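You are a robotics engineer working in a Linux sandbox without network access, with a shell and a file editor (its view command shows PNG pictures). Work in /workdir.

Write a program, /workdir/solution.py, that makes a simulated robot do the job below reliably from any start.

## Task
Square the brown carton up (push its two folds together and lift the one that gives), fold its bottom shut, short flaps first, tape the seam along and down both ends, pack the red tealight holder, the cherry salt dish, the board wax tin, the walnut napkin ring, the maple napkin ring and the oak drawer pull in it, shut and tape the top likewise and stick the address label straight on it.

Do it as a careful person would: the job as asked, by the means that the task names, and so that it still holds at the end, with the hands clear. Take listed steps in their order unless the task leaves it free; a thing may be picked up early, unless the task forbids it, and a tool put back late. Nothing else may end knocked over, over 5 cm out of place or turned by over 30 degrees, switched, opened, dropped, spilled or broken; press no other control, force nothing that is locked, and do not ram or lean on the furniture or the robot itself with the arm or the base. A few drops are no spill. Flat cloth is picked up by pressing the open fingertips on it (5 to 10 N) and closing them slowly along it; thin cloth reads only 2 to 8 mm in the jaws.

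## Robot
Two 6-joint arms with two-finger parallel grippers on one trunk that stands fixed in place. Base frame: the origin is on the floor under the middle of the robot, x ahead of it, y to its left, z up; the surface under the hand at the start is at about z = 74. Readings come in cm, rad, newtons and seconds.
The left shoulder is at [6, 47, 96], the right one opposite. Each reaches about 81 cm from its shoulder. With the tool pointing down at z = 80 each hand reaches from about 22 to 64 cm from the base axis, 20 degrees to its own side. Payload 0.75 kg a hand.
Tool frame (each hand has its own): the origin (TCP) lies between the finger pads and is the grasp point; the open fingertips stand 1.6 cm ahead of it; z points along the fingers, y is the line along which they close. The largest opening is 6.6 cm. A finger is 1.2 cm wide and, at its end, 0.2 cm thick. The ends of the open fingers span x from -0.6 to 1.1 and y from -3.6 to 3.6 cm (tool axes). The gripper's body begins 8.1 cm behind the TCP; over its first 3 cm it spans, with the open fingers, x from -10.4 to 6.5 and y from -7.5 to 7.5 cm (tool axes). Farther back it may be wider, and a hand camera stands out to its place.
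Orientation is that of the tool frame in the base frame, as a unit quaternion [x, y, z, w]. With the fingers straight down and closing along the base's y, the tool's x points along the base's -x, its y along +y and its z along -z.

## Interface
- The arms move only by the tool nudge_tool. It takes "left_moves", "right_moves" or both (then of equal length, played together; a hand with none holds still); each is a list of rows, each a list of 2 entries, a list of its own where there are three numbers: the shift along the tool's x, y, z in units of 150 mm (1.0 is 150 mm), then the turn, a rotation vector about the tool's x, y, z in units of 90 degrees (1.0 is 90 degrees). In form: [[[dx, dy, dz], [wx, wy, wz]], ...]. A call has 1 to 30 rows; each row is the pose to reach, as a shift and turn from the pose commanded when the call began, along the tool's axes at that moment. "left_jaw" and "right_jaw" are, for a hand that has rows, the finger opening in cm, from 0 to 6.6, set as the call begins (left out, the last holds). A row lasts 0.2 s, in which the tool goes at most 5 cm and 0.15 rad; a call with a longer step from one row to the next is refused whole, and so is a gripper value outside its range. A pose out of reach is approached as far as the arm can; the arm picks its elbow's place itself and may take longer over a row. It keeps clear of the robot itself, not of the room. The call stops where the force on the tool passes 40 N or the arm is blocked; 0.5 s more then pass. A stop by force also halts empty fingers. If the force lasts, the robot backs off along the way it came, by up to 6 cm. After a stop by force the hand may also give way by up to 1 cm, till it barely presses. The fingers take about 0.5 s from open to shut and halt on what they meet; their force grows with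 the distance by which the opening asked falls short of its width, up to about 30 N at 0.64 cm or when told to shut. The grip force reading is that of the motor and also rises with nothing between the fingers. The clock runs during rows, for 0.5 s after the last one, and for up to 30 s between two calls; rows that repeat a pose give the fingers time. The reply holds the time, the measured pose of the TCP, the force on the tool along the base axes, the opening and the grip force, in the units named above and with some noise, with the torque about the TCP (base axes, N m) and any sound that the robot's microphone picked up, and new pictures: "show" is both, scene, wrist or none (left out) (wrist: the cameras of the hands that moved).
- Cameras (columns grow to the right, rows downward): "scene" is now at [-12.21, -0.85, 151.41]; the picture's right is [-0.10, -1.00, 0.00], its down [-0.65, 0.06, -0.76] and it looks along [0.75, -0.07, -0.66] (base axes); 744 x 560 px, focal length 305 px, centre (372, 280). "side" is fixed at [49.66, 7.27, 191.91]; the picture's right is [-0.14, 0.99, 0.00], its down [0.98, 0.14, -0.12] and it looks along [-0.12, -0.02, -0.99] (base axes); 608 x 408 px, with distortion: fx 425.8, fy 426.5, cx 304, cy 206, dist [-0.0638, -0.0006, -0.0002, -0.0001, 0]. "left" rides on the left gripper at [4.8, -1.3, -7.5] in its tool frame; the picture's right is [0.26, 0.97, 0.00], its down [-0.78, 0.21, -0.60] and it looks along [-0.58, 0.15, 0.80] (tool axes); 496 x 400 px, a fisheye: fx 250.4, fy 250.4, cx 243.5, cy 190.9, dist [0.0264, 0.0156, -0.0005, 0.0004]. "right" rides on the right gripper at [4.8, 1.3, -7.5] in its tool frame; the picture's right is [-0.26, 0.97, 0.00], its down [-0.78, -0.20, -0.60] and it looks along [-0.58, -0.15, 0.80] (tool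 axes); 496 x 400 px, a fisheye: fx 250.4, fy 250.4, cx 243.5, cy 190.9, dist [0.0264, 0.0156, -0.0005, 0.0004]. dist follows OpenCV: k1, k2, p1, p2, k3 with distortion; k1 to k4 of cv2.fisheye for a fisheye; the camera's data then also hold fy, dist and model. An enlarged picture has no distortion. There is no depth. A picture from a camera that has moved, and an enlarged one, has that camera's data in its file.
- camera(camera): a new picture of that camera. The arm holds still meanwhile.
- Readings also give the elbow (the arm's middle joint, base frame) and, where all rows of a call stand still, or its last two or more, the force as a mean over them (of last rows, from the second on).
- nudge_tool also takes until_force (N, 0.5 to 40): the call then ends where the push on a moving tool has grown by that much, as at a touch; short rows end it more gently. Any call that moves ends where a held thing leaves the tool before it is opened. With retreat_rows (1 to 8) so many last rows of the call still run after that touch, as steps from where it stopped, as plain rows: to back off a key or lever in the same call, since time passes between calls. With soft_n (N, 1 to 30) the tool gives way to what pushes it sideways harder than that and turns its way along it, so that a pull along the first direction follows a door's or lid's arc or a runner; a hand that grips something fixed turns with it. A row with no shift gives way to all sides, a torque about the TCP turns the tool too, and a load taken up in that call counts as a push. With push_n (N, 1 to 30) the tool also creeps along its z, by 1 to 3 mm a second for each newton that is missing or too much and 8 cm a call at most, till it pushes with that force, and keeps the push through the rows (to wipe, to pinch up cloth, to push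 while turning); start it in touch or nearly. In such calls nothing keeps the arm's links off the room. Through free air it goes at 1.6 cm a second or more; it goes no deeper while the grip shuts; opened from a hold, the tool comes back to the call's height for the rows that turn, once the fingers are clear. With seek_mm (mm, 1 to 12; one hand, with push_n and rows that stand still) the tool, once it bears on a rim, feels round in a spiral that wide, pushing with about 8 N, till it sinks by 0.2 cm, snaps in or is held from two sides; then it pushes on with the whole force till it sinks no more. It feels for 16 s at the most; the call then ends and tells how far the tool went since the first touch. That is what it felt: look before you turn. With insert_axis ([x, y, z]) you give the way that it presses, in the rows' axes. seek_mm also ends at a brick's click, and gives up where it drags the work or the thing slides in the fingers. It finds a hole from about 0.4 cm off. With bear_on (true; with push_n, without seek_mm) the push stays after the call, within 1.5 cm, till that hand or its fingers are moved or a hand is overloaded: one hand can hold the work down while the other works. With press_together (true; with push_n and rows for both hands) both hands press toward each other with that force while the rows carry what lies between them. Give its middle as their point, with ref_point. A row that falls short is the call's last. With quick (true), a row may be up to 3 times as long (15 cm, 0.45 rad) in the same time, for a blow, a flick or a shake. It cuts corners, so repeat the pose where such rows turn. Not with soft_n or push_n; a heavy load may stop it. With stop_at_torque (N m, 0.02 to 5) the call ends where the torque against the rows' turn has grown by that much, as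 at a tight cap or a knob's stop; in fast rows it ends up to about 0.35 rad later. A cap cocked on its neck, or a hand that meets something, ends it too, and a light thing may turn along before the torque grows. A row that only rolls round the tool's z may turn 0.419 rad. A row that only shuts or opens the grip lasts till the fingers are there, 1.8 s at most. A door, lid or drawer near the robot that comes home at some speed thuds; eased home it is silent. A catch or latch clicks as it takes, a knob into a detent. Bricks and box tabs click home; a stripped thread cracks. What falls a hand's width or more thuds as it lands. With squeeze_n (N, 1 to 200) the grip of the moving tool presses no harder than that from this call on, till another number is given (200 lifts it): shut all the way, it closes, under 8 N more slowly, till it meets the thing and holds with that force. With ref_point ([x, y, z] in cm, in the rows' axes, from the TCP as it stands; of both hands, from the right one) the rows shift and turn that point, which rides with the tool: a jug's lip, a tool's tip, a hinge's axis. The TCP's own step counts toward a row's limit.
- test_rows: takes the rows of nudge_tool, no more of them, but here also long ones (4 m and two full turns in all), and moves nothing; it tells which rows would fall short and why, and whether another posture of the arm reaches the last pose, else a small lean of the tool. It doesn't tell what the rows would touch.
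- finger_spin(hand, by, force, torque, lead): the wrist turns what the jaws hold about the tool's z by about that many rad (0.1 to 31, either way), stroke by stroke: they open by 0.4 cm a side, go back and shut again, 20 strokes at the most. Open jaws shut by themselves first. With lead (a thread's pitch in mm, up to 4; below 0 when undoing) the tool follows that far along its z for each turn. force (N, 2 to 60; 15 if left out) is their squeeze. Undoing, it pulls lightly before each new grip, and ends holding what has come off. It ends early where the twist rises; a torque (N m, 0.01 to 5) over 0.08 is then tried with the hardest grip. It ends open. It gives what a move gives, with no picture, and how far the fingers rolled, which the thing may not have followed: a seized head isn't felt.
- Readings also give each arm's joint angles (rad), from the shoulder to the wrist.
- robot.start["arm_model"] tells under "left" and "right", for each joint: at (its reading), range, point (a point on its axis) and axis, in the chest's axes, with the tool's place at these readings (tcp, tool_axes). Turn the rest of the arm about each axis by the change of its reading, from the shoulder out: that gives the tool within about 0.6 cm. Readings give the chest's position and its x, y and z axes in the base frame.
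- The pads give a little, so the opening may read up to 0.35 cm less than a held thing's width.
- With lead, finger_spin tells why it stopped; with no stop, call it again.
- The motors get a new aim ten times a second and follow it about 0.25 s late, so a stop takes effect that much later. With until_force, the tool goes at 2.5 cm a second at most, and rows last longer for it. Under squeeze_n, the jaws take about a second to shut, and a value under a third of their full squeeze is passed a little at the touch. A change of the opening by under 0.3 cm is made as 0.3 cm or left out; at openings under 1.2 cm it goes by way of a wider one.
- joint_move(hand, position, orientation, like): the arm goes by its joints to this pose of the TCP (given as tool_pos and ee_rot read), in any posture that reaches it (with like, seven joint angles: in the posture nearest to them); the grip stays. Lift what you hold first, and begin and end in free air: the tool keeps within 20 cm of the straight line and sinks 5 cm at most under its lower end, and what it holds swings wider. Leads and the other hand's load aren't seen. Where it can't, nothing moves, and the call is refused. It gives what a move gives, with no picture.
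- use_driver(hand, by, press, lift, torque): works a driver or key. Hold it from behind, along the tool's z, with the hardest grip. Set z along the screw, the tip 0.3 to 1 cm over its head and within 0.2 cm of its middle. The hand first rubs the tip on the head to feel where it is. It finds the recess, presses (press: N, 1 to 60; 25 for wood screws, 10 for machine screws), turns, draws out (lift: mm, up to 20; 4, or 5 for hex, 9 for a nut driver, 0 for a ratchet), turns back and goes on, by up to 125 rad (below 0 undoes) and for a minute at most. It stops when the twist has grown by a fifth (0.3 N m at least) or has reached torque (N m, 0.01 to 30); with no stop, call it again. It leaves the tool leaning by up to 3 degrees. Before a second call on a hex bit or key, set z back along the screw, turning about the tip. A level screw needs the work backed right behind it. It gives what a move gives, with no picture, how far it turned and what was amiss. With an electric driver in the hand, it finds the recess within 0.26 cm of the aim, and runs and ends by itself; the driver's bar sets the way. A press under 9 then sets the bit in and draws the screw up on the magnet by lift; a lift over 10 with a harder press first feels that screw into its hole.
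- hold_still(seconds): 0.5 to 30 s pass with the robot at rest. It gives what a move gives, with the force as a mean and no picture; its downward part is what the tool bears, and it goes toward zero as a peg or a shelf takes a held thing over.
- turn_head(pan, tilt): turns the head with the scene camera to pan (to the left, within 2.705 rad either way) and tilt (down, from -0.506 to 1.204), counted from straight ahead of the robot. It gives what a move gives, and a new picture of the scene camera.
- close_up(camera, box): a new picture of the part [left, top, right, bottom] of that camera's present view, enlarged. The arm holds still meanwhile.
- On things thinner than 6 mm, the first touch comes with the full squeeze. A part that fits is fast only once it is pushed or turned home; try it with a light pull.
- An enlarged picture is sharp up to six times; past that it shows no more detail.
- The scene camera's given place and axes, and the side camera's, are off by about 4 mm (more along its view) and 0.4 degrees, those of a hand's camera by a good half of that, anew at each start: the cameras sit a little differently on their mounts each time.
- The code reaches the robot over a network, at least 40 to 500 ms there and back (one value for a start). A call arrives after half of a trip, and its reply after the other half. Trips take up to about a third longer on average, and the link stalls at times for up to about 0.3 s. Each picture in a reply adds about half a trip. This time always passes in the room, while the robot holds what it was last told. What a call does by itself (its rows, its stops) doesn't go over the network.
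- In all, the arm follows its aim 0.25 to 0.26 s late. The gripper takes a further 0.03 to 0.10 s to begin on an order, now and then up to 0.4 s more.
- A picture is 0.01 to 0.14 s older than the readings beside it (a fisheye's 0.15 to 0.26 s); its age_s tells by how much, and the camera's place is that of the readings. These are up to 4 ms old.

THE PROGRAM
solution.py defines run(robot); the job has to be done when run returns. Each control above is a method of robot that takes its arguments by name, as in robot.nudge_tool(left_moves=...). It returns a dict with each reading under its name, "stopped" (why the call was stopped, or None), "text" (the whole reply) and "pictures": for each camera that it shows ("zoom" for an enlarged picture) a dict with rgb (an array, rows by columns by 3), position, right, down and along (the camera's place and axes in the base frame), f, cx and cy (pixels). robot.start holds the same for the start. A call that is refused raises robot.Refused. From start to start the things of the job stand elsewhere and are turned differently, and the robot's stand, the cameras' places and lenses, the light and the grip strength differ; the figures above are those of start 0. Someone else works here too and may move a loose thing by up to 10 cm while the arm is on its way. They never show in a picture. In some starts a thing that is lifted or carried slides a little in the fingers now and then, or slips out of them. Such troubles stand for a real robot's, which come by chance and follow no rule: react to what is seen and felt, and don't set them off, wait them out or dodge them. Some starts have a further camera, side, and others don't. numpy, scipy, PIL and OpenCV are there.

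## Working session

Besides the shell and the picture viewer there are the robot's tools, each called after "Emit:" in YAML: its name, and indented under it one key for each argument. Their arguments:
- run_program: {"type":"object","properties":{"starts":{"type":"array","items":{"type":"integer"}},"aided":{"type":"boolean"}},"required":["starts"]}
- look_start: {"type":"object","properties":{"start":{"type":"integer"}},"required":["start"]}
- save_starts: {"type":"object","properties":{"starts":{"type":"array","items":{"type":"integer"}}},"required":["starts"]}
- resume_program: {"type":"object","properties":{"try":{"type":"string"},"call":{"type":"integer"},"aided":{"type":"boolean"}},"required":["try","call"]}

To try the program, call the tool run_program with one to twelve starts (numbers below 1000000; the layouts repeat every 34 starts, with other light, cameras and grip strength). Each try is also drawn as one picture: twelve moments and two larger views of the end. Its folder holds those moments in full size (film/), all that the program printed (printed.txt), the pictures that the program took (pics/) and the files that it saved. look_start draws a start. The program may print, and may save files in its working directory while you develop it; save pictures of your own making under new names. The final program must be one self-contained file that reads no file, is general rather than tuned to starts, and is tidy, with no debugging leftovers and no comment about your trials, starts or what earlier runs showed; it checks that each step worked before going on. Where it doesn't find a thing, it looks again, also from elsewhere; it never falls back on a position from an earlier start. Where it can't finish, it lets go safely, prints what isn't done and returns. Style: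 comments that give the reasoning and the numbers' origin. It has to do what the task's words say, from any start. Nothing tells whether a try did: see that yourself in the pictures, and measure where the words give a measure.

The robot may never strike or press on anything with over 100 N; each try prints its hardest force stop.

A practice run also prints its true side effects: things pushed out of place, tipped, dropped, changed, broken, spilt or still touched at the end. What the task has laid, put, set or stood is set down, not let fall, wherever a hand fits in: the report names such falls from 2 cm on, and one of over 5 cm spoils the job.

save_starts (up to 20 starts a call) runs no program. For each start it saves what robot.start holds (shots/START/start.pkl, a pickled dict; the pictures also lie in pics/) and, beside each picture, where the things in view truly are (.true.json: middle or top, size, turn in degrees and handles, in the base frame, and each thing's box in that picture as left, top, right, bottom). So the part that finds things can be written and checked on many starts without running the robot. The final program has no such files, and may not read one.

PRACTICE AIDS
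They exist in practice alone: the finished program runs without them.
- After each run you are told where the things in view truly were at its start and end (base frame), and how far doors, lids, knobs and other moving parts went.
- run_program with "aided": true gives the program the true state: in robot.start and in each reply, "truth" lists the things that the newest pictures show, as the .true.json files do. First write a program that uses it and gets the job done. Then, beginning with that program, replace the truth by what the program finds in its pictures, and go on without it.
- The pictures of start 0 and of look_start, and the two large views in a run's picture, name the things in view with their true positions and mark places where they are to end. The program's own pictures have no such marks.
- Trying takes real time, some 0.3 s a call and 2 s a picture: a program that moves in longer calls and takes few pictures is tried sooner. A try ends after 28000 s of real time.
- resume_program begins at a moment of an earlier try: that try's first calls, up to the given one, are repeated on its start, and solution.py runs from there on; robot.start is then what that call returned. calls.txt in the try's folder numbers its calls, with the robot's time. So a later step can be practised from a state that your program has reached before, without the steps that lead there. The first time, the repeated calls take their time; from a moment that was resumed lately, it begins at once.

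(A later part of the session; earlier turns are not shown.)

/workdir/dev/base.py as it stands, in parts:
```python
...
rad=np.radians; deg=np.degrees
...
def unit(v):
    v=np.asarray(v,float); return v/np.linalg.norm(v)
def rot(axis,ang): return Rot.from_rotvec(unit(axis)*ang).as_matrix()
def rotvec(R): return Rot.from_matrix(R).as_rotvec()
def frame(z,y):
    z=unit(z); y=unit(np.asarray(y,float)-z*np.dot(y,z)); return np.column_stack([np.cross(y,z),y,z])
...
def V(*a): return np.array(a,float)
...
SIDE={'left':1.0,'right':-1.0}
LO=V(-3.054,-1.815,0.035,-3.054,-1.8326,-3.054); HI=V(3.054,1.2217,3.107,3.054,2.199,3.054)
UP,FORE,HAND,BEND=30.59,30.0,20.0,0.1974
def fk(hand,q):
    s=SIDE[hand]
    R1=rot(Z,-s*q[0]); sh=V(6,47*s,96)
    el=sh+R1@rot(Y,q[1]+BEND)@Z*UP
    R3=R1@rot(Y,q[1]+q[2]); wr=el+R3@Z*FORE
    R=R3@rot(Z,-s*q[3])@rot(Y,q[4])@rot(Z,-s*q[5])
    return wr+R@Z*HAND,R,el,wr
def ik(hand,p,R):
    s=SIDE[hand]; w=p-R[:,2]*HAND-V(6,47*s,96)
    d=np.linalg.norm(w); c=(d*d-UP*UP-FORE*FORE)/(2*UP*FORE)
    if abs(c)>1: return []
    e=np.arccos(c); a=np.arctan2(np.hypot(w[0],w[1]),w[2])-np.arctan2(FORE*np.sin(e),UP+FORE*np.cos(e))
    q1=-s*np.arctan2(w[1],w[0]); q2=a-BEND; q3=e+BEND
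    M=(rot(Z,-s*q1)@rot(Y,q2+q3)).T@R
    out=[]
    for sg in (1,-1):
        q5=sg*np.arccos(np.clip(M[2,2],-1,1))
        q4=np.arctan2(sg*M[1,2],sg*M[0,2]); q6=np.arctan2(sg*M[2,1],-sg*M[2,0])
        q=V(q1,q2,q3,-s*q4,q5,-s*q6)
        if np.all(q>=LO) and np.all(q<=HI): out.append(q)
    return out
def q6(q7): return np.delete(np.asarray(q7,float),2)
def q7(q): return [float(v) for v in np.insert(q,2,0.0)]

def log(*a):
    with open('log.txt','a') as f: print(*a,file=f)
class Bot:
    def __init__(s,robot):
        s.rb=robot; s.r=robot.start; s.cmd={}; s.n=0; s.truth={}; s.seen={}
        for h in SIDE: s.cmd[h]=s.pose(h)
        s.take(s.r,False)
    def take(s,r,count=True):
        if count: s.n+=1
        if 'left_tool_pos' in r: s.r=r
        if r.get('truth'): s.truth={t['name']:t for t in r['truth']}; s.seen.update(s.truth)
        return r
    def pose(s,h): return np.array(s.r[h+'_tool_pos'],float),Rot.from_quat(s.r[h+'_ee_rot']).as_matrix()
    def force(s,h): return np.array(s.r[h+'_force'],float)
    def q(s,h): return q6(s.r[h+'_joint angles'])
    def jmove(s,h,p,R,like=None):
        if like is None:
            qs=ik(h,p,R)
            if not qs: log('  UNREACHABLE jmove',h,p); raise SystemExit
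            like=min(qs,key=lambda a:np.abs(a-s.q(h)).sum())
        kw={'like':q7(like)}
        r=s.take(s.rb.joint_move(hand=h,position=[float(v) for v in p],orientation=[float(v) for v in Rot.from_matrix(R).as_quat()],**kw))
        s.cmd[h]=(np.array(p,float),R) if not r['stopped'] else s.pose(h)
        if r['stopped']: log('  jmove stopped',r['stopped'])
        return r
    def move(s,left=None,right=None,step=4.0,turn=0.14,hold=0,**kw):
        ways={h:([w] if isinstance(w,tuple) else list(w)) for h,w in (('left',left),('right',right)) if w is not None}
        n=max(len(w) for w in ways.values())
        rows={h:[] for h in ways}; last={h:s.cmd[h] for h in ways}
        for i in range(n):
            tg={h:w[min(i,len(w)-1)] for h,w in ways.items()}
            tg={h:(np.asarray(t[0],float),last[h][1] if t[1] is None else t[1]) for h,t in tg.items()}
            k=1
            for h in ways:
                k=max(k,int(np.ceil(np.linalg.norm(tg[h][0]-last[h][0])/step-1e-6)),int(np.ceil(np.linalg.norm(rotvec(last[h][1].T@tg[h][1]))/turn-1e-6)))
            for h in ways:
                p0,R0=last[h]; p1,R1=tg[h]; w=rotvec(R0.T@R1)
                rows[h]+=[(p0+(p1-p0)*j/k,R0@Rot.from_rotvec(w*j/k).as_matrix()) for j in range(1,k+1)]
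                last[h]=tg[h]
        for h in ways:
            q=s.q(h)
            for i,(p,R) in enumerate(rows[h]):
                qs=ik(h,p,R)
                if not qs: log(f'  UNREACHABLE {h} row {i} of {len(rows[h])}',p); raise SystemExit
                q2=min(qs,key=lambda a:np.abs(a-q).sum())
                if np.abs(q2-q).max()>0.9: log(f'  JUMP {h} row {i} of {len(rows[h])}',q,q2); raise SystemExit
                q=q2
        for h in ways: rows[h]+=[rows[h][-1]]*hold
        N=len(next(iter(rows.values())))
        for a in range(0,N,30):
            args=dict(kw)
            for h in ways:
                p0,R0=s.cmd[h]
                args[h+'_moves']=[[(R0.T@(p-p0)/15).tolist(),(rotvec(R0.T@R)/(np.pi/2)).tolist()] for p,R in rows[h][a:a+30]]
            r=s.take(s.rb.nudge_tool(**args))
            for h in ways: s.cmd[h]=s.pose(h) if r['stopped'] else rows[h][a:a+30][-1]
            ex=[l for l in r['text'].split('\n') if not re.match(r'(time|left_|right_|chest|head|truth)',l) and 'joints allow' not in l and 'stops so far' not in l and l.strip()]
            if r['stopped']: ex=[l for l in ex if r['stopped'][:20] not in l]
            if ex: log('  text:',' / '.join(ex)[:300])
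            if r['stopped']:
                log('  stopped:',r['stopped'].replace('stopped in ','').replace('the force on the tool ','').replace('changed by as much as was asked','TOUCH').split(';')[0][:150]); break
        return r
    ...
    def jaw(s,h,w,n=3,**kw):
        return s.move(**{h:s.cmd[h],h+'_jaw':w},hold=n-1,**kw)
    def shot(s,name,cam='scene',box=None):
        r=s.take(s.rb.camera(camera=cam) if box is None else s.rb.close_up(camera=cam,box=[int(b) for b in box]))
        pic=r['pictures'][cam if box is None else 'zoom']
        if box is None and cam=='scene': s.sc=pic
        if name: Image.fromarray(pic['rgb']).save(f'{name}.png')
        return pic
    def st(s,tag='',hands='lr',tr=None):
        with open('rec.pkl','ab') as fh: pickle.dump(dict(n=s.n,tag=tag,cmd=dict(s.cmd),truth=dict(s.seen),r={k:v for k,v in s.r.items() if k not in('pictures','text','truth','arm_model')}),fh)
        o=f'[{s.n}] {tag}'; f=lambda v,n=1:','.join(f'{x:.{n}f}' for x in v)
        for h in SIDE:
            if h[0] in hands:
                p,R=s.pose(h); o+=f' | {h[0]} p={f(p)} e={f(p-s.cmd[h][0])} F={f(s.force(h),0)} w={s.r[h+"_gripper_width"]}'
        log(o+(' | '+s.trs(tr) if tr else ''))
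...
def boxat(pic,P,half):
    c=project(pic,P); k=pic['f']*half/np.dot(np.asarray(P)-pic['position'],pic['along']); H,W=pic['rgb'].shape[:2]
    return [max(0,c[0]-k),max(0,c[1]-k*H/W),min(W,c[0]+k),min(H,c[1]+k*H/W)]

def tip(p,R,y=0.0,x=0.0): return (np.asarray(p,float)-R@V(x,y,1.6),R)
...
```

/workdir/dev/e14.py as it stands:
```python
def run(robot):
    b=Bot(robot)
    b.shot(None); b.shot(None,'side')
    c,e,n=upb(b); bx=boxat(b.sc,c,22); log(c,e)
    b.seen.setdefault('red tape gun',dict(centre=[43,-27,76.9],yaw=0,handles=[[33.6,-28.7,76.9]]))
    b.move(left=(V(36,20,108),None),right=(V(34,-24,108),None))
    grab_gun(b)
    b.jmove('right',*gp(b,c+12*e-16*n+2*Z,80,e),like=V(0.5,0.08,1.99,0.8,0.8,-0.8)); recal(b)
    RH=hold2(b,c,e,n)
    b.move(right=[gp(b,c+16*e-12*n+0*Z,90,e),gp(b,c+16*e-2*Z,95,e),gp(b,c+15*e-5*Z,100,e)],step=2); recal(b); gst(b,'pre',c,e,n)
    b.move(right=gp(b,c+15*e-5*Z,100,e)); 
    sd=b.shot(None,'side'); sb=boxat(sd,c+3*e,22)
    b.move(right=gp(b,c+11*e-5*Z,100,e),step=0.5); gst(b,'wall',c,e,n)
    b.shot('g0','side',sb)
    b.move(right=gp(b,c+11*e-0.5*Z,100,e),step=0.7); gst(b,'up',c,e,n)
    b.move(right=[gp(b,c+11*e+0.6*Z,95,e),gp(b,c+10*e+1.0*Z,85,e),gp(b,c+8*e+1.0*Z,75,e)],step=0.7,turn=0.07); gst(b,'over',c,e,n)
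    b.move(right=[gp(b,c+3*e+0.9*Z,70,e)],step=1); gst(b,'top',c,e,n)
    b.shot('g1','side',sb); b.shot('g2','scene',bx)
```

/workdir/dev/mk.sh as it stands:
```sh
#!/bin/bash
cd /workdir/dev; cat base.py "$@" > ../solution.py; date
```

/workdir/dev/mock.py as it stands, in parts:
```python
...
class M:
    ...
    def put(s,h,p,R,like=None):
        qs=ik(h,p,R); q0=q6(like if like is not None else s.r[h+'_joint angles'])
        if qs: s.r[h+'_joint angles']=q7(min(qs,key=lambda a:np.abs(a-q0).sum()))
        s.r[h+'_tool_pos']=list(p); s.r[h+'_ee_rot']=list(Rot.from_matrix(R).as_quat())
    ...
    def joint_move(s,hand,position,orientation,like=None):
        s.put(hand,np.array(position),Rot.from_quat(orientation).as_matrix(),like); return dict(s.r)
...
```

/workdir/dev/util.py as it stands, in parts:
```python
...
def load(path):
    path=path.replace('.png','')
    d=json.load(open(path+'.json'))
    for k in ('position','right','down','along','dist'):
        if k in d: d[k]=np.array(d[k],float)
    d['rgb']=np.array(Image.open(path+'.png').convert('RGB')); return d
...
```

```bash
cd /workdir/dev; cat > fitcal.py <<'E'
import sys,pickle; from base import *
from scipy.optimize import least_squares
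def axes(h,q):
    s=SIDE[h]; R1=rot(Z,-s*q[0]); sh=V(6,47*s,96); p,R,el,wr=fk(h,q)
    R3=R1@rot(Y,q[1]+q[2]); R4=R3@rot(Z,-s*q[3])
    return [(-s*Z,sh),(R1@Y,sh),(R1@Y,el),(-s*R3@Z,wr),(R4@Y,wr),(-s*R[:,2],wr)],p,R,el,wr,sh
def grav(h,q):
    ax,p,R,el,wr,sh=axes(h,q)
    ms=[(0.8,(sh+el)/2+0.2*(el-sh),1),(0.75,(el+wr)/2,2),(0.12,wr+3*R[:,2],4),(0.75,wr+R@V(-1.0,0,10),5)]
    return np.array([sum(np.cross(c-o,-9.81*m*Z)@a/100 for m,c,j in ms if j>=i) for i,(a,o) in enumerate(ax)])
if __name__=='__main__':
  for run in sys.argv[1:]:
    D=pickle.load(open(f'../runs/{run}/cal.pkl','rb'))
    for h in SIDE:
        d=[x for x in D if x['h']==h]
        P=np.array([x['t']['centre'] for x in d]); G=np.array([grav(h,x['q']) for x in d])
        print(run,h,'fk-vs-read',np.abs(np.array([fk(h,x['q'])[0]-x['pose'][0] for x in d])).max(), 'w',min(x['w'] for x in d),max(x['w'] for x in d))
        E=P-np.array([x['pose'][0] for x in d]); print('  raw err mean',E.mean(0),'sd',E.std(0),'max',np.abs(E).max(0))
        Ec=np.array([x['pose'][0]-x['cmd'][0] for x in d]); print('  track err mean',Ec.mean(0),'sd',Ec.std(0))
        def res(v,mode):
            o=[]
            for x,g,Pt in zip(d,G,P):
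                dq=np.zeros(6)
                if 'o' in mode: dq+=v[3:9]
                if 'g' in mode: dq+=v[9:15]*g
                if 'b' in mode: dq+=v[15:21]*np.tanh(g/0.05)
                p,R=fk(h,x['q']+dq)[:2]; p0,R0=fk(h,x['q'])[:2]
                o.append(p-p0+x['pose'][0]+R@v[:3]+(v[21:24] if 'c' in mode else 0)-Pt)
            return np.r_[np.ravel(o),v[3:21]*0.5,v[21:]*0.01]
        for mode in ('','o','g','og','ogb','ogbc'):
            r=least_squares(res,np.zeros(24),args=(mode,)); v=r.x
            print(f'  {mode:5s} rms {np.sqrt(np.mean(r.fun[:3*len(d)]**2)):.3f} t',v[:3],'off',deg(v[3:9]),'g',deg(v[9:15]),'b',deg(v[15:21]),v[21:] if 'c' in mode else '')
E
python3 fitcal.py 044_start27 044_start3
```

```text
044_start27 left fk-vs-read 0.12050384628250299 w 4.56 4.61
  raw err mean [-0.05  0.1  -0.18] sd [0.4  0.47 0.53] max [0.87 1.67 1.13]
  track err mean [-0.07  0.09 -0.89] sd [0.14 0.12 0.46]
        rms 0.443 t [0.25 0.06 0.21] off [0. 0. 0. 0. 0. 0.] g [0. 0. 0. 0. 0. 0.] b [0. 0. 0. 0. 0. 0.] 
  o     rms 0.087 t [0.14 0.   0.27] off [-1.4  -0.09 -0.01  3.79  0.19 -0.  ] g [0. 0. 0. 0. 0. 0.] b [0. 0. 0. 0. 0. 0.] 
  g     rms 0.440 t [0.26 0.03 0.16] off [-0. -0.  0.  0. -0. -0.] g [-0.    0.    0.03  0.06 -0.81 -4.23] b [0. 0. 0. 0. 0. 0.] 
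  og    rms 0.081 t [ 0.13 -0.01  0.32] off [-1.39 -0.25  0.2   3.76  0.34  0.  ] g [-0.    0.03 -0.09  0.54  0.16 -0.14] b [0. 0. 0. 0. 0. 0.] 
  ogb   rms 0.080 t [ 0.13 -0.01  0.32] off [-1.4  -0.13  0.1   3.76  0.34 -0.  ] g [-0.    0.03 -0.09  0.56  0.37 -0.2 ] b [ 0.   -0.13  0.1  -0.01 -0.09 -2.71] 
  ogbc  rms 0.036 t [ 0.14 -0.02  0.41] off [-1.29  0.1  -0.37  3.86 -0.06 -0.  ] g [-0.   -0.01  0.08  0.19 -0.01 -0.11] b [-0.    0.1  -0.37 -0.07 -0.03 -1.51] [-0.2   0.29  0.03]
044_start27 right fk-vs-read 0.11351521941042364 w 3.3 3.6
  raw err mean [ 0.39 -0.95 -0.34] sd [0.69 0.85 0.48] max [1.76 2.49 1.39]
  track err mean [-0.03 -0.02 -0.81] sd [0.17 0.14 0.37]
        rms 0.636 t [-1.06 -0.07  0.48] off [0. 0. 0. 0. 0. 0.] g [0. 0. 0. 0. 0. 0.] b [0. 0. 0. 0. 0. 0.] 
  o     rms 0.271 t [-1.    0.04  0.52] off [-1.57  0.73 -1.23  1.42  2.73  0.  ] g [0. 0. 0. 0. 0. 0.] b [0. 0. 0. 0. 0. 0.] 
  g     rms 0.585 t [-1.06  0.02  0.47] off [-0. -0. -0.  0. -0.  0.] g [ 0.   -0.08  0.2  -1.31 -1.95 -7.57] b [0. 0. 0. 0. 0. 0.] 
  og    rms 0.242 t [-1.01  0.06  0.39] off [-1.63  2.15 -1.94  1.61  3.27 -0.  ] g [-0.   -0.16  0.09 -1.01  0.76 -6.98] b [0. 0. 0. 0. 0. 0.] 
  ogb   rms 0.242 t [-1.01  0.06  0.36] off [-1.65  1.1  -0.93  1.62  3.24 -0.  ] g [-0.   -0.16  0.08 -1.13  0.96 -1.58] b [-0.    1.1  -0.93  0.08 -0.   -6.67] 
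  ogbc  rms 0.098 t [-1.07  0.07  0.38] off [-0.34 -0.17  0.06  1.75  3.8  -0.  ] g [ 0.    0.02 -0.06  0.15 -0.31  0.07] b [-0.   -0.17  0.06  0.01  0.12 -3.08] [ 1.3  -0.29 -0.22]
044_start3 left fk-vs-read 0.10533630431162067 w 4.46 4.46
  raw err mean [-0.16  0.02 -0.16] sd [0.41 0.49 0.58] max [0.98 1.8  1.28]
  track err mean [-0.07  0.08 -0.87] sd [0.13 0.1  0.45]
        rms 0.504 t [0.11 0.07 0.15] off [0. 0. 0. 0. 0. 0.] g [0. 0. 0. 0. 0. 0.] b [0. 0. 0. 0. 0. 0.] 
  o     rms 0.139 t [-0.05  0.02  0.18] off [-1.32 -0.48  0.67  4.19 -0.78 -0.  ] g [0. 0. 0. 0. 0. 0.] b [0. 0. 0. 0. 0. 0.] 
  g     rms 0.496 t [0.09 0.04 0.14] off [-0.  0. -0.  0. -0.  0.] g [ 0.   -0.    0.01  1.44 -0.58 -4.65] b [0. 0. 0. 0. 0. 0.] 
  og    rms 0.120 t [-0.07  0.    0.29] off [-1.31 -0.95  0.91  4.15 -0.51  0.  ] g [ 0.    0.07 -0.13  1.29  0.29 -0.08] b [0. 0. 0. 0. 0. 0.] 
  ogb   rms 0.120 t [-0.07  0.    0.29] off [-1.31 -0.48  0.46  4.15 -0.51 -0.  ] g [ 0.    0.07 -0.13  1.31  0.45 -0.04] b [ 0.   -0.48  0.46 -0.01 -0.06 -0.78] 
  ogbc  rms 0.042 t [-0.06 -0.02  0.37] off [-1.32 -0.07 -0.24  4.3  -1.05 -0.  ] g [-0.   -0.01  0.08  0.1  -0.29  0.02] b [ 0.   -0.07 -0.24 -0.04  0.02  0.38] [-0.42  0.36 -0.09]
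044_start3 right fk-vs-read 0.08876217620796467 w 3.68 3.68
  raw err mean [-0.03 -0.54  0.06] sd [0.35 0.46 0.47] max [1.27 1.64 1.15]
  track err mean [-0.04 -0.02 -0.8 ] sd [0.17 0.14 0.39]
        rms 0.531 t [ 0.   -0.07  0.06] off [0. 0. 0. 0. 0. 0.] g [0. 0. 0. 0. 0. 0.] b [0. 0. 0. 0. 0. 0.] 
  o     rms 0.128 t [-0.02 -0.04  0.24] off [-1.82  0.15 -0.71  3.3   1.82 -0.  ] g [0. 0. 0. 0. 0. 0.] b [0. 0. 0. 0. 0. 0.] 
  g     rms 0.468 t [0.01 0.02 0.2 ] off [-0. -0.  0. -0.  0. -0.] g [-0.   -0.11  0.16  1.07 -2.57  1.97] b [0. 0. 0. 0. 0. 0.] 
  og    rms 0.116 t [-0.03 -0.03  0.28] off [-1.82  0.74 -0.93  3.27  2.09  0.  ] g [ 0.   -0.08 -0.    0.59  0.65  0.09] b [0. 0. 0. 0. 0. 0.] 
  ogb   rms 0.115 t [-0.03 -0.04  0.27] off [-1.82  0.36 -0.46  3.27  2.04  0.  ] g [-0.   -0.08  0.    0.66  1.07  0.08] b [-0.    0.36 -0.46 -0.04 -0.14  1.67] 
  ogbc  rms 0.067 t [-0.05 -0.02  0.27] off [-1.14  0.04 -0.59  3.53  2.11 -0.  ] g [ 0.   -0.04  0.13  0.8   0.14 -0.11] b [ 0.    0.04 -0.59 -0.06  0.06 -1.87] [ 0.41 -0.41 -0.16]
```

```bash
cd /workdir/dev; cat > fitcal2.py <<'E'
from fitcal import *
for run in ['044_start27','044_start3']:
    D=pickle.load(open(f'../runs/{run}/cal.pkl','rb'))
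    for h in SIDE:
        d=[x for x in D if x['h']==h]; sh=V(6,47*SIDE[h],96)
        P=np.array([x['t']['centre'] for x in d]); G=np.array([grav(h,x['q']) for x in d])
        def res(v,mode):
            o=[]
            for x,g,Pt in zip(d,G,P):
                dq=v[3:9].copy()
                if 'g' in mode: dq+=v[15:21]*g
                p,R=fk(h,x['q']+dq)[:2]; p0,R0=fk(h,x['q'])[:2]
                p=p-p0+x['pose'][0]+R@v[:3]
                if 'r' in mode: p=sh+Rot.from_rotvec(v[12:15]*V(1,1,0)).apply(p-sh)
                if 'c' in mode: p=p+v[9:12]
                o.append(p-Pt)
            return np.r_[np.ravel(o),v[3:9]*0.1,v[9:12]*0.01,v[12:]*0.1]
        for mode in ('c','r','cr','crg'):
            r=least_squares(res,np.zeros(21),args=(mode,)); v=r.x
            print(run[4:],h[0],f'{mode:3s} rms {np.sqrt(np.mean(r.fun[:3*len(d)]**2)):.3f} t',v[:3],'off',deg(v[3:8]),'c',v[9:12],'r',deg(v[12:14]),'g' if 'g' in mode else '',deg(v[16:20]) if 'g' in mode else '')
        Q=np.array([x['q'] for x in d]); Qc=np.array([x['qc'] for x in d]); E=deg(Q-Qc)[1:]; S=np.sign(np.diff(Qc,axis=0))
        for j in range(6):
            A=np.c_[np.ones(len(E)),G[1:,j],S[:,j]]; k=np.linalg.lstsq(A,E[:,j],rcond=None)[0]
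            print('    j',j+1,'const,g,sign',k,'rms %.2f of %.2f'%((A@k-E[:,j]).std(),E[:,j].std()),'g range %.1f %.1f'%(G[:,j].min(),G[:,j].max()))
E
python3 fitcal2.py
```

```text
start27 l c   rms 0.039 t [ 0.14 -0.02  0.39] off [-1.28  0.09 -0.48  3.84  0.05] c [-0.17  0.27 -0.03] r [0. 0.]  
start27 l r   rms 0.077 t [ 0.14 -0.01  0.3 ] off [-1.38  0.71 -0.01  3.84  0.22] c [0. 0. 0.] r [-0.72 -0.49]  
start27 l cr  rms 0.031 t [ 0.14 -0.03  0.39] off [-1.3   0.31 -0.51  3.87  0.13] c [-0.18  0.25 -0.02] r [-0.27 -0.02]  
start27 l crg rms 0.031 t [ 0.14 -0.02  0.4 ] off [-1.31  0.28 -0.66  3.89  0.05] c [-0.2   0.26  0.  ] r [-0.23  0.02] g [-0.    0.05 -0.04 -0.02]
    j 1 const,g,sign [ 0.02  0.   -0.07] rms 0.17 of 0.19 g range 0.0 0.0
    j 2 const,g,sign [ 0.54  0.07 -0.24] rms 0.58 of 0.61 g range 0.7 8.9
    j 3 const,g,sign [ 0.16  0.06 -0.19] rms 0.46 of 0.50 g range 1.6 4.2
    j 4 const,g,sign [-0.13  0.66 -0.16] rms 0.68 of 0.75 g range -0.6 0.6
    j 5 const,g,sign [-0.    0.79  0.01] rms 0.26 of 0.35 g range -0.7 0.7
    j 6 const,g,sign [ 0.07 -2.87 -0.32] rms 0.69 of 0.77 g range -0.1 0.1
start27 r c   rms 0.100 t [-1.07  0.07  0.39] off [-0.38 -0.12 -0.15  1.76  3.77] c [ 1.26 -0.28 -0.16] r [0. 0.]  
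start27 r r   rms 0.255 t [-1.    0.04  0.46] off [-1.5  -2.13 -1.41  1.27  3.01] c [ 0. -0. -0.] r [-1.36  2.84]  
start27 r cr  rms 0.094 t [-1.07  0.07  0.39] off [-0.38 -0.36 -0.19  1.7   3.85] c [ 1.24 -0.25 -0.09] r [0.03 0.46]  
start27 r crg rms 0.092 t [-1.07  0.06  0.36] off [-0.34 -0.45  0.48  1.67  3.91] c [ 1.32 -0.21 -0.22] r [0.26 0.21] g [ 0.04 -0.15 -0.07 -0.08]
    j 1 const,g,sign [ 0.01  0.   -0.04] rms 0.11 of 0.12 g range 0.0 0.0
    j 2 const,g,sign [ 0.56  0.08 -0.36] rms 0.46 of 0.56 g range 2.2 8.9
    j 3 const,g,sign [ 0.49 -0.05 -0.33] rms 0.31 of 0.46 g range 2.6 4.2
    j 4 const,g,sign [-0.05  0.62 -0.04] rms 0.23 of 0.30 g range -0.4 0.7
    j 5 const,g,sign [ 0.    0.72 -0.09] rms 0.24 of 0.33 g range -0.5 0.4
    j 6 const,g,sign [-0.03  1.04 -0.16] rms 0.20 of 0.26 g range -0.1 0.1
start3 l c   rms 0.044 t [-0.06 -0.01  0.38] off [-1.33 -0.15 -0.25  4.28 -0.96] c [-0.42  0.35 -0.08] r [0. 0.]  
start3 l r   rms 0.129 t [-0.05  0.    0.21] off [-1.3   0.58  0.66  4.25 -0.75] c [0. 0. 0.] r [-0.94 -0.66]  
start3 l cr  rms 0.032 t [-0.06 -0.02  0.38] off [-1.36 -0.02 -0.31  4.33 -0.84] c [-0.44  0.32 -0.06] r [-0.24  0.12]  
start3 l crg rms 0.032 t [-0.06 -0.02  0.37] off [-1.36 -0.14 -0.45  4.35 -0.91] c [-0.43  0.33 -0.08] r [-0.22  0.14] g [ 0.01  0.05 -0.   -0.15]
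    j 1 const,g,sign [ 0.01  0.   -0.06] rms 0.12 of 0.13 g range 0.0 0.0
    j 2 const,g,sign [ 0.52  0.07 -0.27] rms 0.53 of 0.58 g range 0.7 8.9
    j 3 const,g,sign [ 0.29  0.01 -0.13] rms 0.31 of 0.34 g range 1.6 4.2
    j 4 const,g,sign [-0.05  0.64 -0.09] rms 0.34 of 0.42 g range -0.6 0.6
    j 5 const,g,sign [-0.    0.56 -0.  ] rms 0.19 of 0.26 g range -0.7 0.7
    j 6 const,g,sign [-0.02  0.75 -0.18] rms 0.30 of 0.35 g range -0.1 0.1
start3 r c   rms 0.071 t [-0.05 -0.02  0.16] off [-1.12 -0.29 -0.68  3.57  2.19] c [ 0.47 -0.39 -0.36] r [0. 0.]  
start3 r r   rms 0.098 t [-0.03 -0.04  0.23] off [-1.7  -0.29 -0.86  3.23  2.06] c [ 0. -0. -0.] r [0.26 0.85]  
start3 r cr  rms 0.031 t [-0.06 -0.02  0.18] off [-1.11 -0.19 -0.71  3.47  2.32] c [ 0.44 -0.32 -0.25] r [0.41 0.35]  
start3 r crg rms 0.031 t [-0.06 -0.02  0.21] off [-1.12 -0.13 -0.69  3.46  2.32] c [ 0.43 -0.32 -0.2 ] r [0.39 0.37] g [-0.01 -0.01  0.15  0.14]
    j 1 const,g,sign [ 0.01  0.   -0.08] rms 0.13 of 0.15 g range 0.0 0.0
    j 2 const,g,sign [ 0.45  0.08 -0.45] rms 0.45 of 0.60 g range 2.2 8.9
    j 3 const,g,sign [ 1.31 -0.26 -0.35] rms 0.33 of 0.50 g range 2.6 4.2
    j 4 const,g,sign [-0.04  0.93 -0.  ] rms 0.28 of 0.37 g range -0.4 0.7
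    j 5 const,g,sign [-0.04  0.62 -0.1 ] rms 0.24 of 0.32 g range -0.5 0.4
    j 6 const,g,sign [-0.04 -0.51 -0.15] rms 0.33 of 0.36 g range -0.1 0.1
```

```bash
cd /workdir/dev
python3 - <<'E'
s=open('base.py').read()
s=s.replace("def fk(hand,q):","def fk0(hand,q):").replace("def ik(hand,p,R):","def ik0(hand,p,R):")
s=s.replace("        if np.all(q>=LO) and np.all(q<=HI): out.append(q)\n    return out\n","""        out.append(q)
    return out
CAL={h:[np.zeros(6),np.zeros(3)] for h in SIDE}
def cal27():
    CAL['left']=[rad([-1.28,.09,-.48,3.84,.05,0]),V(-.17,.27,-.03)]; CAL['right']=[rad([-.38,-.12,-.15,1.76,3.77,0]),V(1.26,-.28,-.16)]
def fk(hand,q):
    p,R,el,wr=fk0(hand,q+CAL[hand][0]); c=CAL[hand][1]; return p+c,R,el+c,wr+c
def ik(hand,p,R):
    qs=[(q-CAL[hand][0]+np.pi)%(2*np.pi)-np.pi for q in ik0(hand,p-CAL[hand][1],R)]
    return [q for q in qs if np.all(q>=LO) and np.all(q<=HI)]
""")
s=s.replace("s.cmd={}; s.n=0;","s.cmd={}; s.nom={}; s.n=0;")
s=s.replace("for h in SIDE: s.cmd[h]=s.pose(h)\n","for h in SIDE: s.sync(h)\n")
s=s.replace("    def pose(s,h): return np.array(s.r[h+'_tool_pos'],float),Rot.from_quat(s.r[h+'_ee_rot']).as_matrix()\n",
"""    def read(s,h): return np.array(s.r[h+'_tool_pos'],float),Rot.from_quat(s.r[h+'_ee_rot']).as_matrix()
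    def pose(s,h):
        q=s.q(h); p,R=fk(h,q)[:2]; return p+s.read(h)[0]-fk0(h,q)[0],R
    def sync(s,h): s.cmd[h]=s.pose(h); s.nom[h]=s.read(h)
""")
a=s.index("    def jmove"); b=s.index("    def move")
s=s[:a]+'''    def jmove(s,h,p,R,like=None):
        qs=ik(h,p,R)
        if not qs: log('  UNREACHABLE jmove',h,p); raise SystemExit
        like=s.q(h) if like is None else like
        q=min(qs,key=lambda a:np.abs(a-like).sum()); p0,R0=fk0(h,q)[:2]
        r=s.take(s.rb.joint_move(hand=h,position=[float(v) for v in p0],orientation=[float(v) for v in Rot.from_matrix(R0).as_quat()],like=q7(q)))
        s.cmd[h]=(np.array(p,float),R); s.nom[h]=(p0,R0)
        if r['stopped']: log('  jmove stopped',r['stopped']); s.sync(h)
        return r
'''+s[b:]
s=s.replace("def move(s,left=None,right=None,step=4.0,turn=0.14,hold=0,**kw):","def move(s,left=None,right=None,step=4.0,turn=0.13,hold=0,**kw):")
s=s.replace("        for h in ways:\n            q=s.q(h)\n","        nom={h:[] for h in ways}\n        for h in ways:\n            q=s.q(h)\n")
s=s.replace("                q=q2\n        for h in ways: rows[h]+=[rows[h][-1]]*hold\n","                q=q2; nom[h].append(fk0(h,q)[:2])\n        for h in ways: rows[h]+=[rows[h][-1]]*hold; nom[h]+=[nom[h][-1]]*hold\n")
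s=s.replace("p0,R0=s.cmd[h]\n                args[h+'_moves']=[[(R0.T@(p-p0)/15).tolist(),(rotvec(R0.T@R)/(np.pi/2)).tolist()] for p,R in rows[h][a:a+30]]",
"p0,R0=s.nom[h]\n                if 'axis' in args: args['insert_axis']=(s.cmd[h][1].T@args.pop('axis')).tolist()\n                args[h+'_moves']=[[(R0.T@(p-p0)/15).tolist(),(rotvec(R0.T@R)/(np.pi/2)).tolist()] for p,R in nom[h][a:a+30]]")
s=s.replace("            for h in ways: s.cmd[h]=s.pose(h) if r['stopped'] else rows[h][a:a+30][-1]\n","            for h in ways:\n                s.cmd[h]=rows[h][a:a+30][-1]; s.nom[h]=nom[h][a:a+30][-1]\n                if r['stopped']: s.sync(h)\n")
open('base.py','w').write(s)
s=open('mock.py').read()
s=s.replace("qs=ik(h,p,R); q0","qs=[q for q in ik0(h,p,R) if np.all(q>=LO) and np.all(q<=HI)]; q0")
open('mock.py','w').write(s)
s=open('e14.py').read()
s=s.replace("    b=Bot(robot)\n","    cal27(); b=Bot(robot)\n")
s=s.replace("    b.move(left=(V(36,20,108),None),right=(V(34,-24,108),None))\n","    b.move(left=(V(36,20,108),None),right=(V(34,-24,108),None)); b.jmove('left',*b.cmd['left'])\n")
open('e14.py','w').write(s)
E
./mk.sh lib2.py lib3.py e14.py; python3 mock.py 39 29
```

```text
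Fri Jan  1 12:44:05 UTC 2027
mock ok
```

Emit:
resume_program:
  try: "039_start27"
  call: 75
  aided: true

```text
start 27: the program ran to its end; ended at 220 s after 25 calls; force stops 0; side effects: carton back bottom is still touched; carton front bottom is still touched; order gun is still touched; picture: runs/045_start27/film.png
truly, at the start (base frame, cm): brown carton middle [37.0, 18.4, 74.2], turned -89.0 degrees; red tealight holder middle [51.9, 47.2, 76.9], turned -100.0 degrees; brown carton inside top [32.6, 18.3, 82.3], turned -89.0 degrees; cherry salt dish middle [33.2, 41.6, 76.7], turned -100.0 degrees; board wax tin middle [50.4, 38.6, 76.3], turned -100.0 degrees; walnut napkin ring middle [34.8, 50.3, 76.7], turned -100.0 degrees; maple napkin ring middle [41.8, 40.1, 76.7], turned -100.0 degrees; oak drawer pull middle [43.4, 48.7, 76.9], turned -100.0 degrees; address label middle [49.7, -41.0, 81.5], turned -90.0 degrees; brown carton back bottom flap middle [28.3, 2.2, 75.1], turned to 0.0 degrees (shut 90.0, open 0.0); brown carton back wall middle [37.4, 2.4, 75.1], turned to 178.0 degrees (shut 90.0, open 0.0); brown carton back top flap middle [46.5, 2.6, 75.1], turned to 0.0 degrees (shut 90.0, open 0.0); brown carton front bottom flap middle [27.9, 18.2, 74.2], turned to 0.0 degrees (shut 90.0, open 0.0); brown carton left bottom flap middle [28.2, 21.2, 74.8], turned to 0.0 degrees (shut 90.0, open 0.0); brown carton left wall middle [37.0, 21.4, 74.8], turned to 2.0 degrees (shut 90.0, open 0.0); brown carton front top flap middle [46.2, 18.6, 74.2], turned to 0.0 degrees (shut 90.0, open 0.0)
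truly, at the end (base frame, cm): brown carton middle [37.6, -9.0, 87.1], turned -12.0 degrees; red tealight holder middle [51.9, 47.2, 76.9], turned -100.0 degrees; brown carton inside top [39.2, -1.0, 91.6], turned -12.0 degrees; cherry salt dish middle [33.2, 41.6, 76.7], turned -100.0 degrees; board wax tin middle [50.4, 38.6, 76.3], turned -100.0 degrees; walnut napkin ring middle [34.8, 50.3, 76.7], turned -100.0 degrees; maple napkin ring middle [41.8, 40.1, 76.7], turned -100.0 degrees; oak drawer pull middle [43.4, 48.7, 76.9], turned -100.0 degrees; address label middle [49.7, -41.0, 81.5], turned -90.0 degrees; brown carton left bottom flap middle [32.5, 0.3, 91.8], turned to 90.0 degrees (shut 90.0, open 0.0); brown carton left wall middle [28.6, 1.3, 87.1], turned to 87.9 degrees (shut 90.0, open 0.0); brown carton front bottom flap middle [38.4, -5.0, 92.3], turned to 89.1 degrees (shut 90.0, open 0.0); red tape gun middle [43.7, -1.4, 107.9], turned 19.0 degrees; brown carton back bottom flap middle [40.7, 2.9, 92.2], turned to 90.3 degrees (shut 90.0, open 0.0); brown carton back wall middle [41.5, 6.9, 87.1], turned to 92.1 degrees (shut 90.0, open 0.0); brown carton right bottom flap middle [46.5, -2.4, 91.8], turned to 90.0 degrees (shut 90.0, open 0.0)
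truly, parts that move: brown carton back bottom flap turns from 90 (shut) to 0 (open) degrees: 0 at the start, 0 to 90.3 on the way, 90.3 at the end; brown carton back wall turns from 90 (shut) to 0 (open) degrees: 178 at the start, 89.6 to 178 on the way, 92.1 at the end; brown carton back top flap turns from 90 (shut) to 0 (open) degrees: 0 at the start, 0 to 0 on the way, 0 at the end; brown carton front bottom flap turns from 90 (shut) to 0 (open) degrees: 0 at the start, 0 to 89.1 on the way, 89.1 at the end; brown carton left bottom flap turns from 90 (shut) to 0 (open) degrees: 0 at the start, 0 to 90 on the way, 90 at the end; brown carton left wall turns from 90 (shut) to 0 (open) degrees: 2 at the start, 2 to 90.4 on the way, 87.9 at the end; brown carton front top flap turns from 90 (shut) to 0 (open) degrees: 0 at the start, 0 to 2.1 on the way, 2.1 at the end; brown carton right bottom flap turns from 90 (shut) to 0 (open) degrees: 89.8 at the start, 89.7 to 90 on the way, 90 at the end
```

```bash
cd /workdir; dev/L; rm -f /tmp/m.png; python3 dev/util.py 3 600 'g*.png'
```

```text
runs/045_start27
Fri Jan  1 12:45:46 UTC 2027
[38.67 -2.6  92.3 ] [ 0.93 -0.37  0.  ]
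[ 0.73 -0.24  2.02 -0.36  0.99 -2.29]
[8] gripped | r p=36.6,-28.7,76.1 e=-0.1,-0.0,-0.1 F=-1,0,4 w=2.18
  T [18.85  3.35  7.73] -> [14.59  2.88 15.05]
[13] above | l p=31.6,0.7,100.6 e=-0.1,0.4,-1.0 F=-1,3,1 w=6.58 | C [37.5, -9.5, 87.1] yaw -16 tilt 90 bB=50 fB=52
[14] hold | l p=31.6,-0.1,94.4 e=-0.1,-0.3,0.9 F=-1,0,12 w=6.5 | C [37.5, -9.3, 87.1] yaw -16 tilt 90 bB=88 fB=85
  T [18.85  3.35  7.73] -> [14.88  2.7  14.89]
[16] pre roller 15.6,4.4,-6.1 p 96 | l p=31.6,-0.1,94.3 e=-0.1,-0.4,0.8 F=-0,-1,11 w=6.5 | r p=59.2,-10.1,105.3 e=-0.0,-0.1,-1.4 F=0,0,-3 w=2.17 | C [37.5, -9.3, 87.1] yaw -16 tilt 90 bB=89 fB=87
[19] wall roller 12.9,4.1,-8.4 p 96 | l p=31.6,-0.1,94.3 e=-0.1,-0.4,0.8 F=-0,-1,10 w=6.5 | r p=56.5,-9.2,103.3 e=1.0,-0.7,-3.5 F=9,2,-4 w=2.17 | C [37.5, -9.3, 87.1] yaw -16 tilt 90 bB=89 fB=88
[21] up roller 12.8,4.1,-4.5 p 96 | l p=31.6,-0.1,94.3 e=-0.1,-0.4,0.7 F=0,-1,9 w=6.5 | r p=56.6,-9.2,107.0 e=1.0,-0.7,-4.2 F=3,0,-8 w=2.17 | C [37.5, -9.3, 87.1] yaw -16 tilt 90 bB=89 fB=88
[22] over roller 12.8,3.6,-1.4 p 66 | l p=31.5,-0.1,94.2 e=-0.2,-0.4,0.7 F=-2,1,11 w=6.51 | r p=46.8,-5.3,110.9 e=2.2,-1.2,-2.9 F=10,4,-4 w=2.2 | C [37.5, -9.3, 87.2] yaw -15 tilt 90 bB=90 fB=89
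[23] top roller 8.2,4.7,1.8 p 55 | l p=31.3,-0.2,94.2 e=-0.4,-0.5,0.7 F=-2,0,10 w=6.57 | r p=38.9,-1.5,112.7 e=0.7,-0.0,-0.8 F=3,3,4 w=2.35 | C [37.6, -9.0, 87.1] yaw -12 tilt 90 bB=90 fB=89
3
```

View /tmp/m.png

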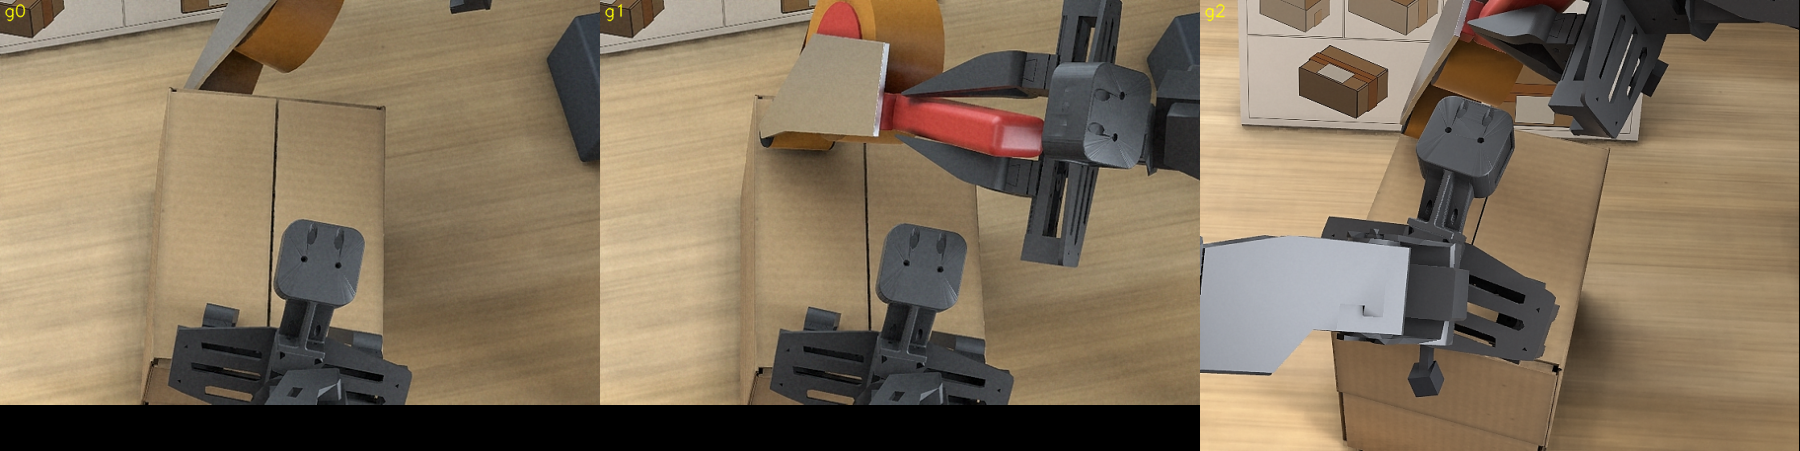

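```bash
cd /workdir/dev
cat > lib3.py <<'E'
# gun frame: origin roller centre, axes a (handle->head), d (belly), w (plate side)
th=np.linspace(0,2*np.pi,24,endpoint=False)
GUN_HULL=np.vstack([np.c_[1.22*np.cos(th),1.22*np.sin(th),0*th+w] for w in (-2.5,2.6)]+[np.c_[-11.4+5.25*np.cos(th),-5.9+5.25*np.sin(th),0*th+w] for w in (-2.4,2.4)]+[[(0.3,0.6,2.9),(0.3,-0.6,2.9),(-17.5,-1.5,2.9),(-17.5,-8,2.9),(-10,-8,2.9),(-29,-3.4,1.7)]])
def gun_true(b):
    g=b.seen['red tape gun']; C=V(*g['centre']); H=V(*g['handles'][0]); u=unit(C-H)
    w=np.cross(u,b.pose('right')[1][:,1]); w=unit(w)
    a=rot(w,rad(10.25))@u; d=np.cross(w,a)
    return C+14*a+5.1*d,np.column_stack([a,d,w])
def recal(b,tag='',use=True):
    p,R=b.pose('right'); r,G=gun_true(b); T=R.T@(r-p); Gt=R.T@G
    log(f'  {tag} TCP in gun frame',-Gt.T@T,'slant %.0f'%deg(np.arcsin(Gt[2,0])),'yaw %.0f'%deg(np.arcsin(Gt[1,0])),'w',b.r['right_gripper_width'],'M',b.r['right_moment'])
    if use and np.linalg.norm(T-b.T)<12: b.T=T; b.Gt=Gt
def gtool(b,c,G):
    R=G@b.Gt.T; return (c-R@b.T,R)
def gframe(p,e):
    p=rad(p); a=e*np.cos(p)-Z*np.sin(p); d=-e*np.sin(p)-Z*np.cos(p); return np.column_stack([a,d,np.cross(a,d)])
def gp(b,c,p,e): return gtool(b,c,gframe(p,e))
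def grab_gun(b,be=30,ahead=3.8,z=76.3):
    g=b.seen['red tape gun']; ya=rad(g['yaw']); a=V(np.cos(ya),np.sin(ya),0); d=np.cross(a,Z)
    H=V(*g['handles'][0]); be=rad(be); Rg=frame(a*np.sin(be)-Z*np.cos(be),d)
    P=H+ahead*a; P[2]=z
    b.jmove('right',P+26*Z,Rg)
    b.move(right=[(P+8*Z,Rg)],right_jaw=5)
    b.move(right=[(P,Rg)],step=2); b.shot(None)
    b.jaw('right',0,n=6); b.st('gripped','r')
    if b.r['right_gripper_width']<1.5: raise SystemExit
    p0,R0=b.pose('right'); G0=np.column_stack([a,d,-Z]); r0=V(*g['centre'])+14*a+5.1*d
    b.Gt=R0.T@G0; b.T=R0.T@(r0-p0); recal(b,'grip',False)
    G1=gframe(65,a); w=rotvec(G1@G0.T); way=[]
    for t in np.linspace(0,1,11)[1:]:
        G=Rot.from_rotvec(w*t).as_matrix()@G0; c=r0.copy(); c[2]=74-(GUN_HULL@G[2]).min()+np.interp(t,[0,0.2,0.5,1],[0,0.6,0.8,8]); way.append(gtool(b,c,G))
    b.gun_way=[(p0,R0)]+way
    for k in (2,5,10):
        b.move(right=way[{2:0,5:2,10:5}[k]:k],step=1.5,turn=0.07); recal(b,f'up {k}',k==10)
    return c
def gst(b,tag,hands='lr'):
    r,G=gun_true(b); a=G[:,0]; cc,e2,n2=upb(b); r=r-cc
    b.st(f'{tag} roller {r@e2:.1f},{r@n2:.1f},{r[2]:.1f} p {deg(np.arctan2(-a[2],a@e2)):.0f} lean {deg(np.arcsin(a@n2)):.0f}',hands,tr='bB fB')
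def upb(b):
    c=b.seen['brown carton']; a=rad(c['yaw']); e=V(np.cos(a),np.sin(a),0)
    if e[0]<0: e=-e
    n=np.cross(Z,e)
    return V(*c['centre'])+8.2*n+5.2*Z,e,n
def hold2(b,c,e,n,at=-6.5):
    t=rad(40); RH=frame(-Z*np.cos(t)+e*np.sin(t),n)
    b.jmove('left',tip(c+at*e+14*Z+6*n,RH)[0],RH)
    b.move(left=tip(c+at*e+8*Z,RH),left_jaw=6.6); b.st('above','l',tr='bB fB')
    b.move(left=tip(c+at*e+0.0*Z,RH),step=1); b.st('hold','l',tr='bB fB')
    return RH
E
cat > e14.py <<'E'
def run(robot):
    cal27(); b=Bot(robot)
    b.shot(None); b.shot(None,'side')
    c,e,n=upb(b); bx=boxat(b.sc,c,22); log(c,e)
    b.seen.setdefault('red tape gun',dict(centre=[43,-27,76.9],yaw=0,handles=[[33.6,-28.7,76.9]]))
    b.move(left=(V(36,20,108),None),right=(V(34,-24,108),None))
    r=grab_gun(b); b.shot(None)
    c,e,n=upb(b); RH=hold2(b,c,e,n); c,e,n=upb(b)
    b.move(right=[gp(b,r+6*Z,80,e),gp(b,c+17*e-10*n-4*Z,100,e),gp(b,c+16*e-4*Z,105,e)],step=2,turn=0.08); recal(b); gst(b,'pre')
    b.move(right=gp(b,c+15*e-4.5*Z,105,e),step=1); gst(b,'pre')
    sd=b.shot(None,'side'); sb=boxat(sd,c+6*e,22)
    b.move(right=gp(b,c+12*e-4.5*Z,105,e),step=1,hold=10,push_n=5,axis=-e,bear_on=True); gst(b,'wall')
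    b.shot('g0','side',sb)
    b.move(right=gp(b,c+12*e+1*Z,105,e),step=0.5,push_n=5,axis=-e,bear_on=True); gst(b,'up')
    b.shot('g1','side',sb)
    b.move(right=[gp(b,c+11.5*e+2.5*Z,100,e),gp(b,c+9*e+2.5*Z,90,e)],step=0.5,turn=0.05); gst(b,'over')
    b.move(right=[gp(b,c+3*e+2.5*Z,75,e)],step=0.5,push_n=8,axis=-Z,bear_on=True); gst(b,'top')
    b.shot('g2','side',sb); b.shot('g3','scene',bx); recal(b,use=False)
E
./mk.sh lib2.py lib3.py e14.py; python3 mock.py 39 29
```

```text
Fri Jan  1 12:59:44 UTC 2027
mock ok
```

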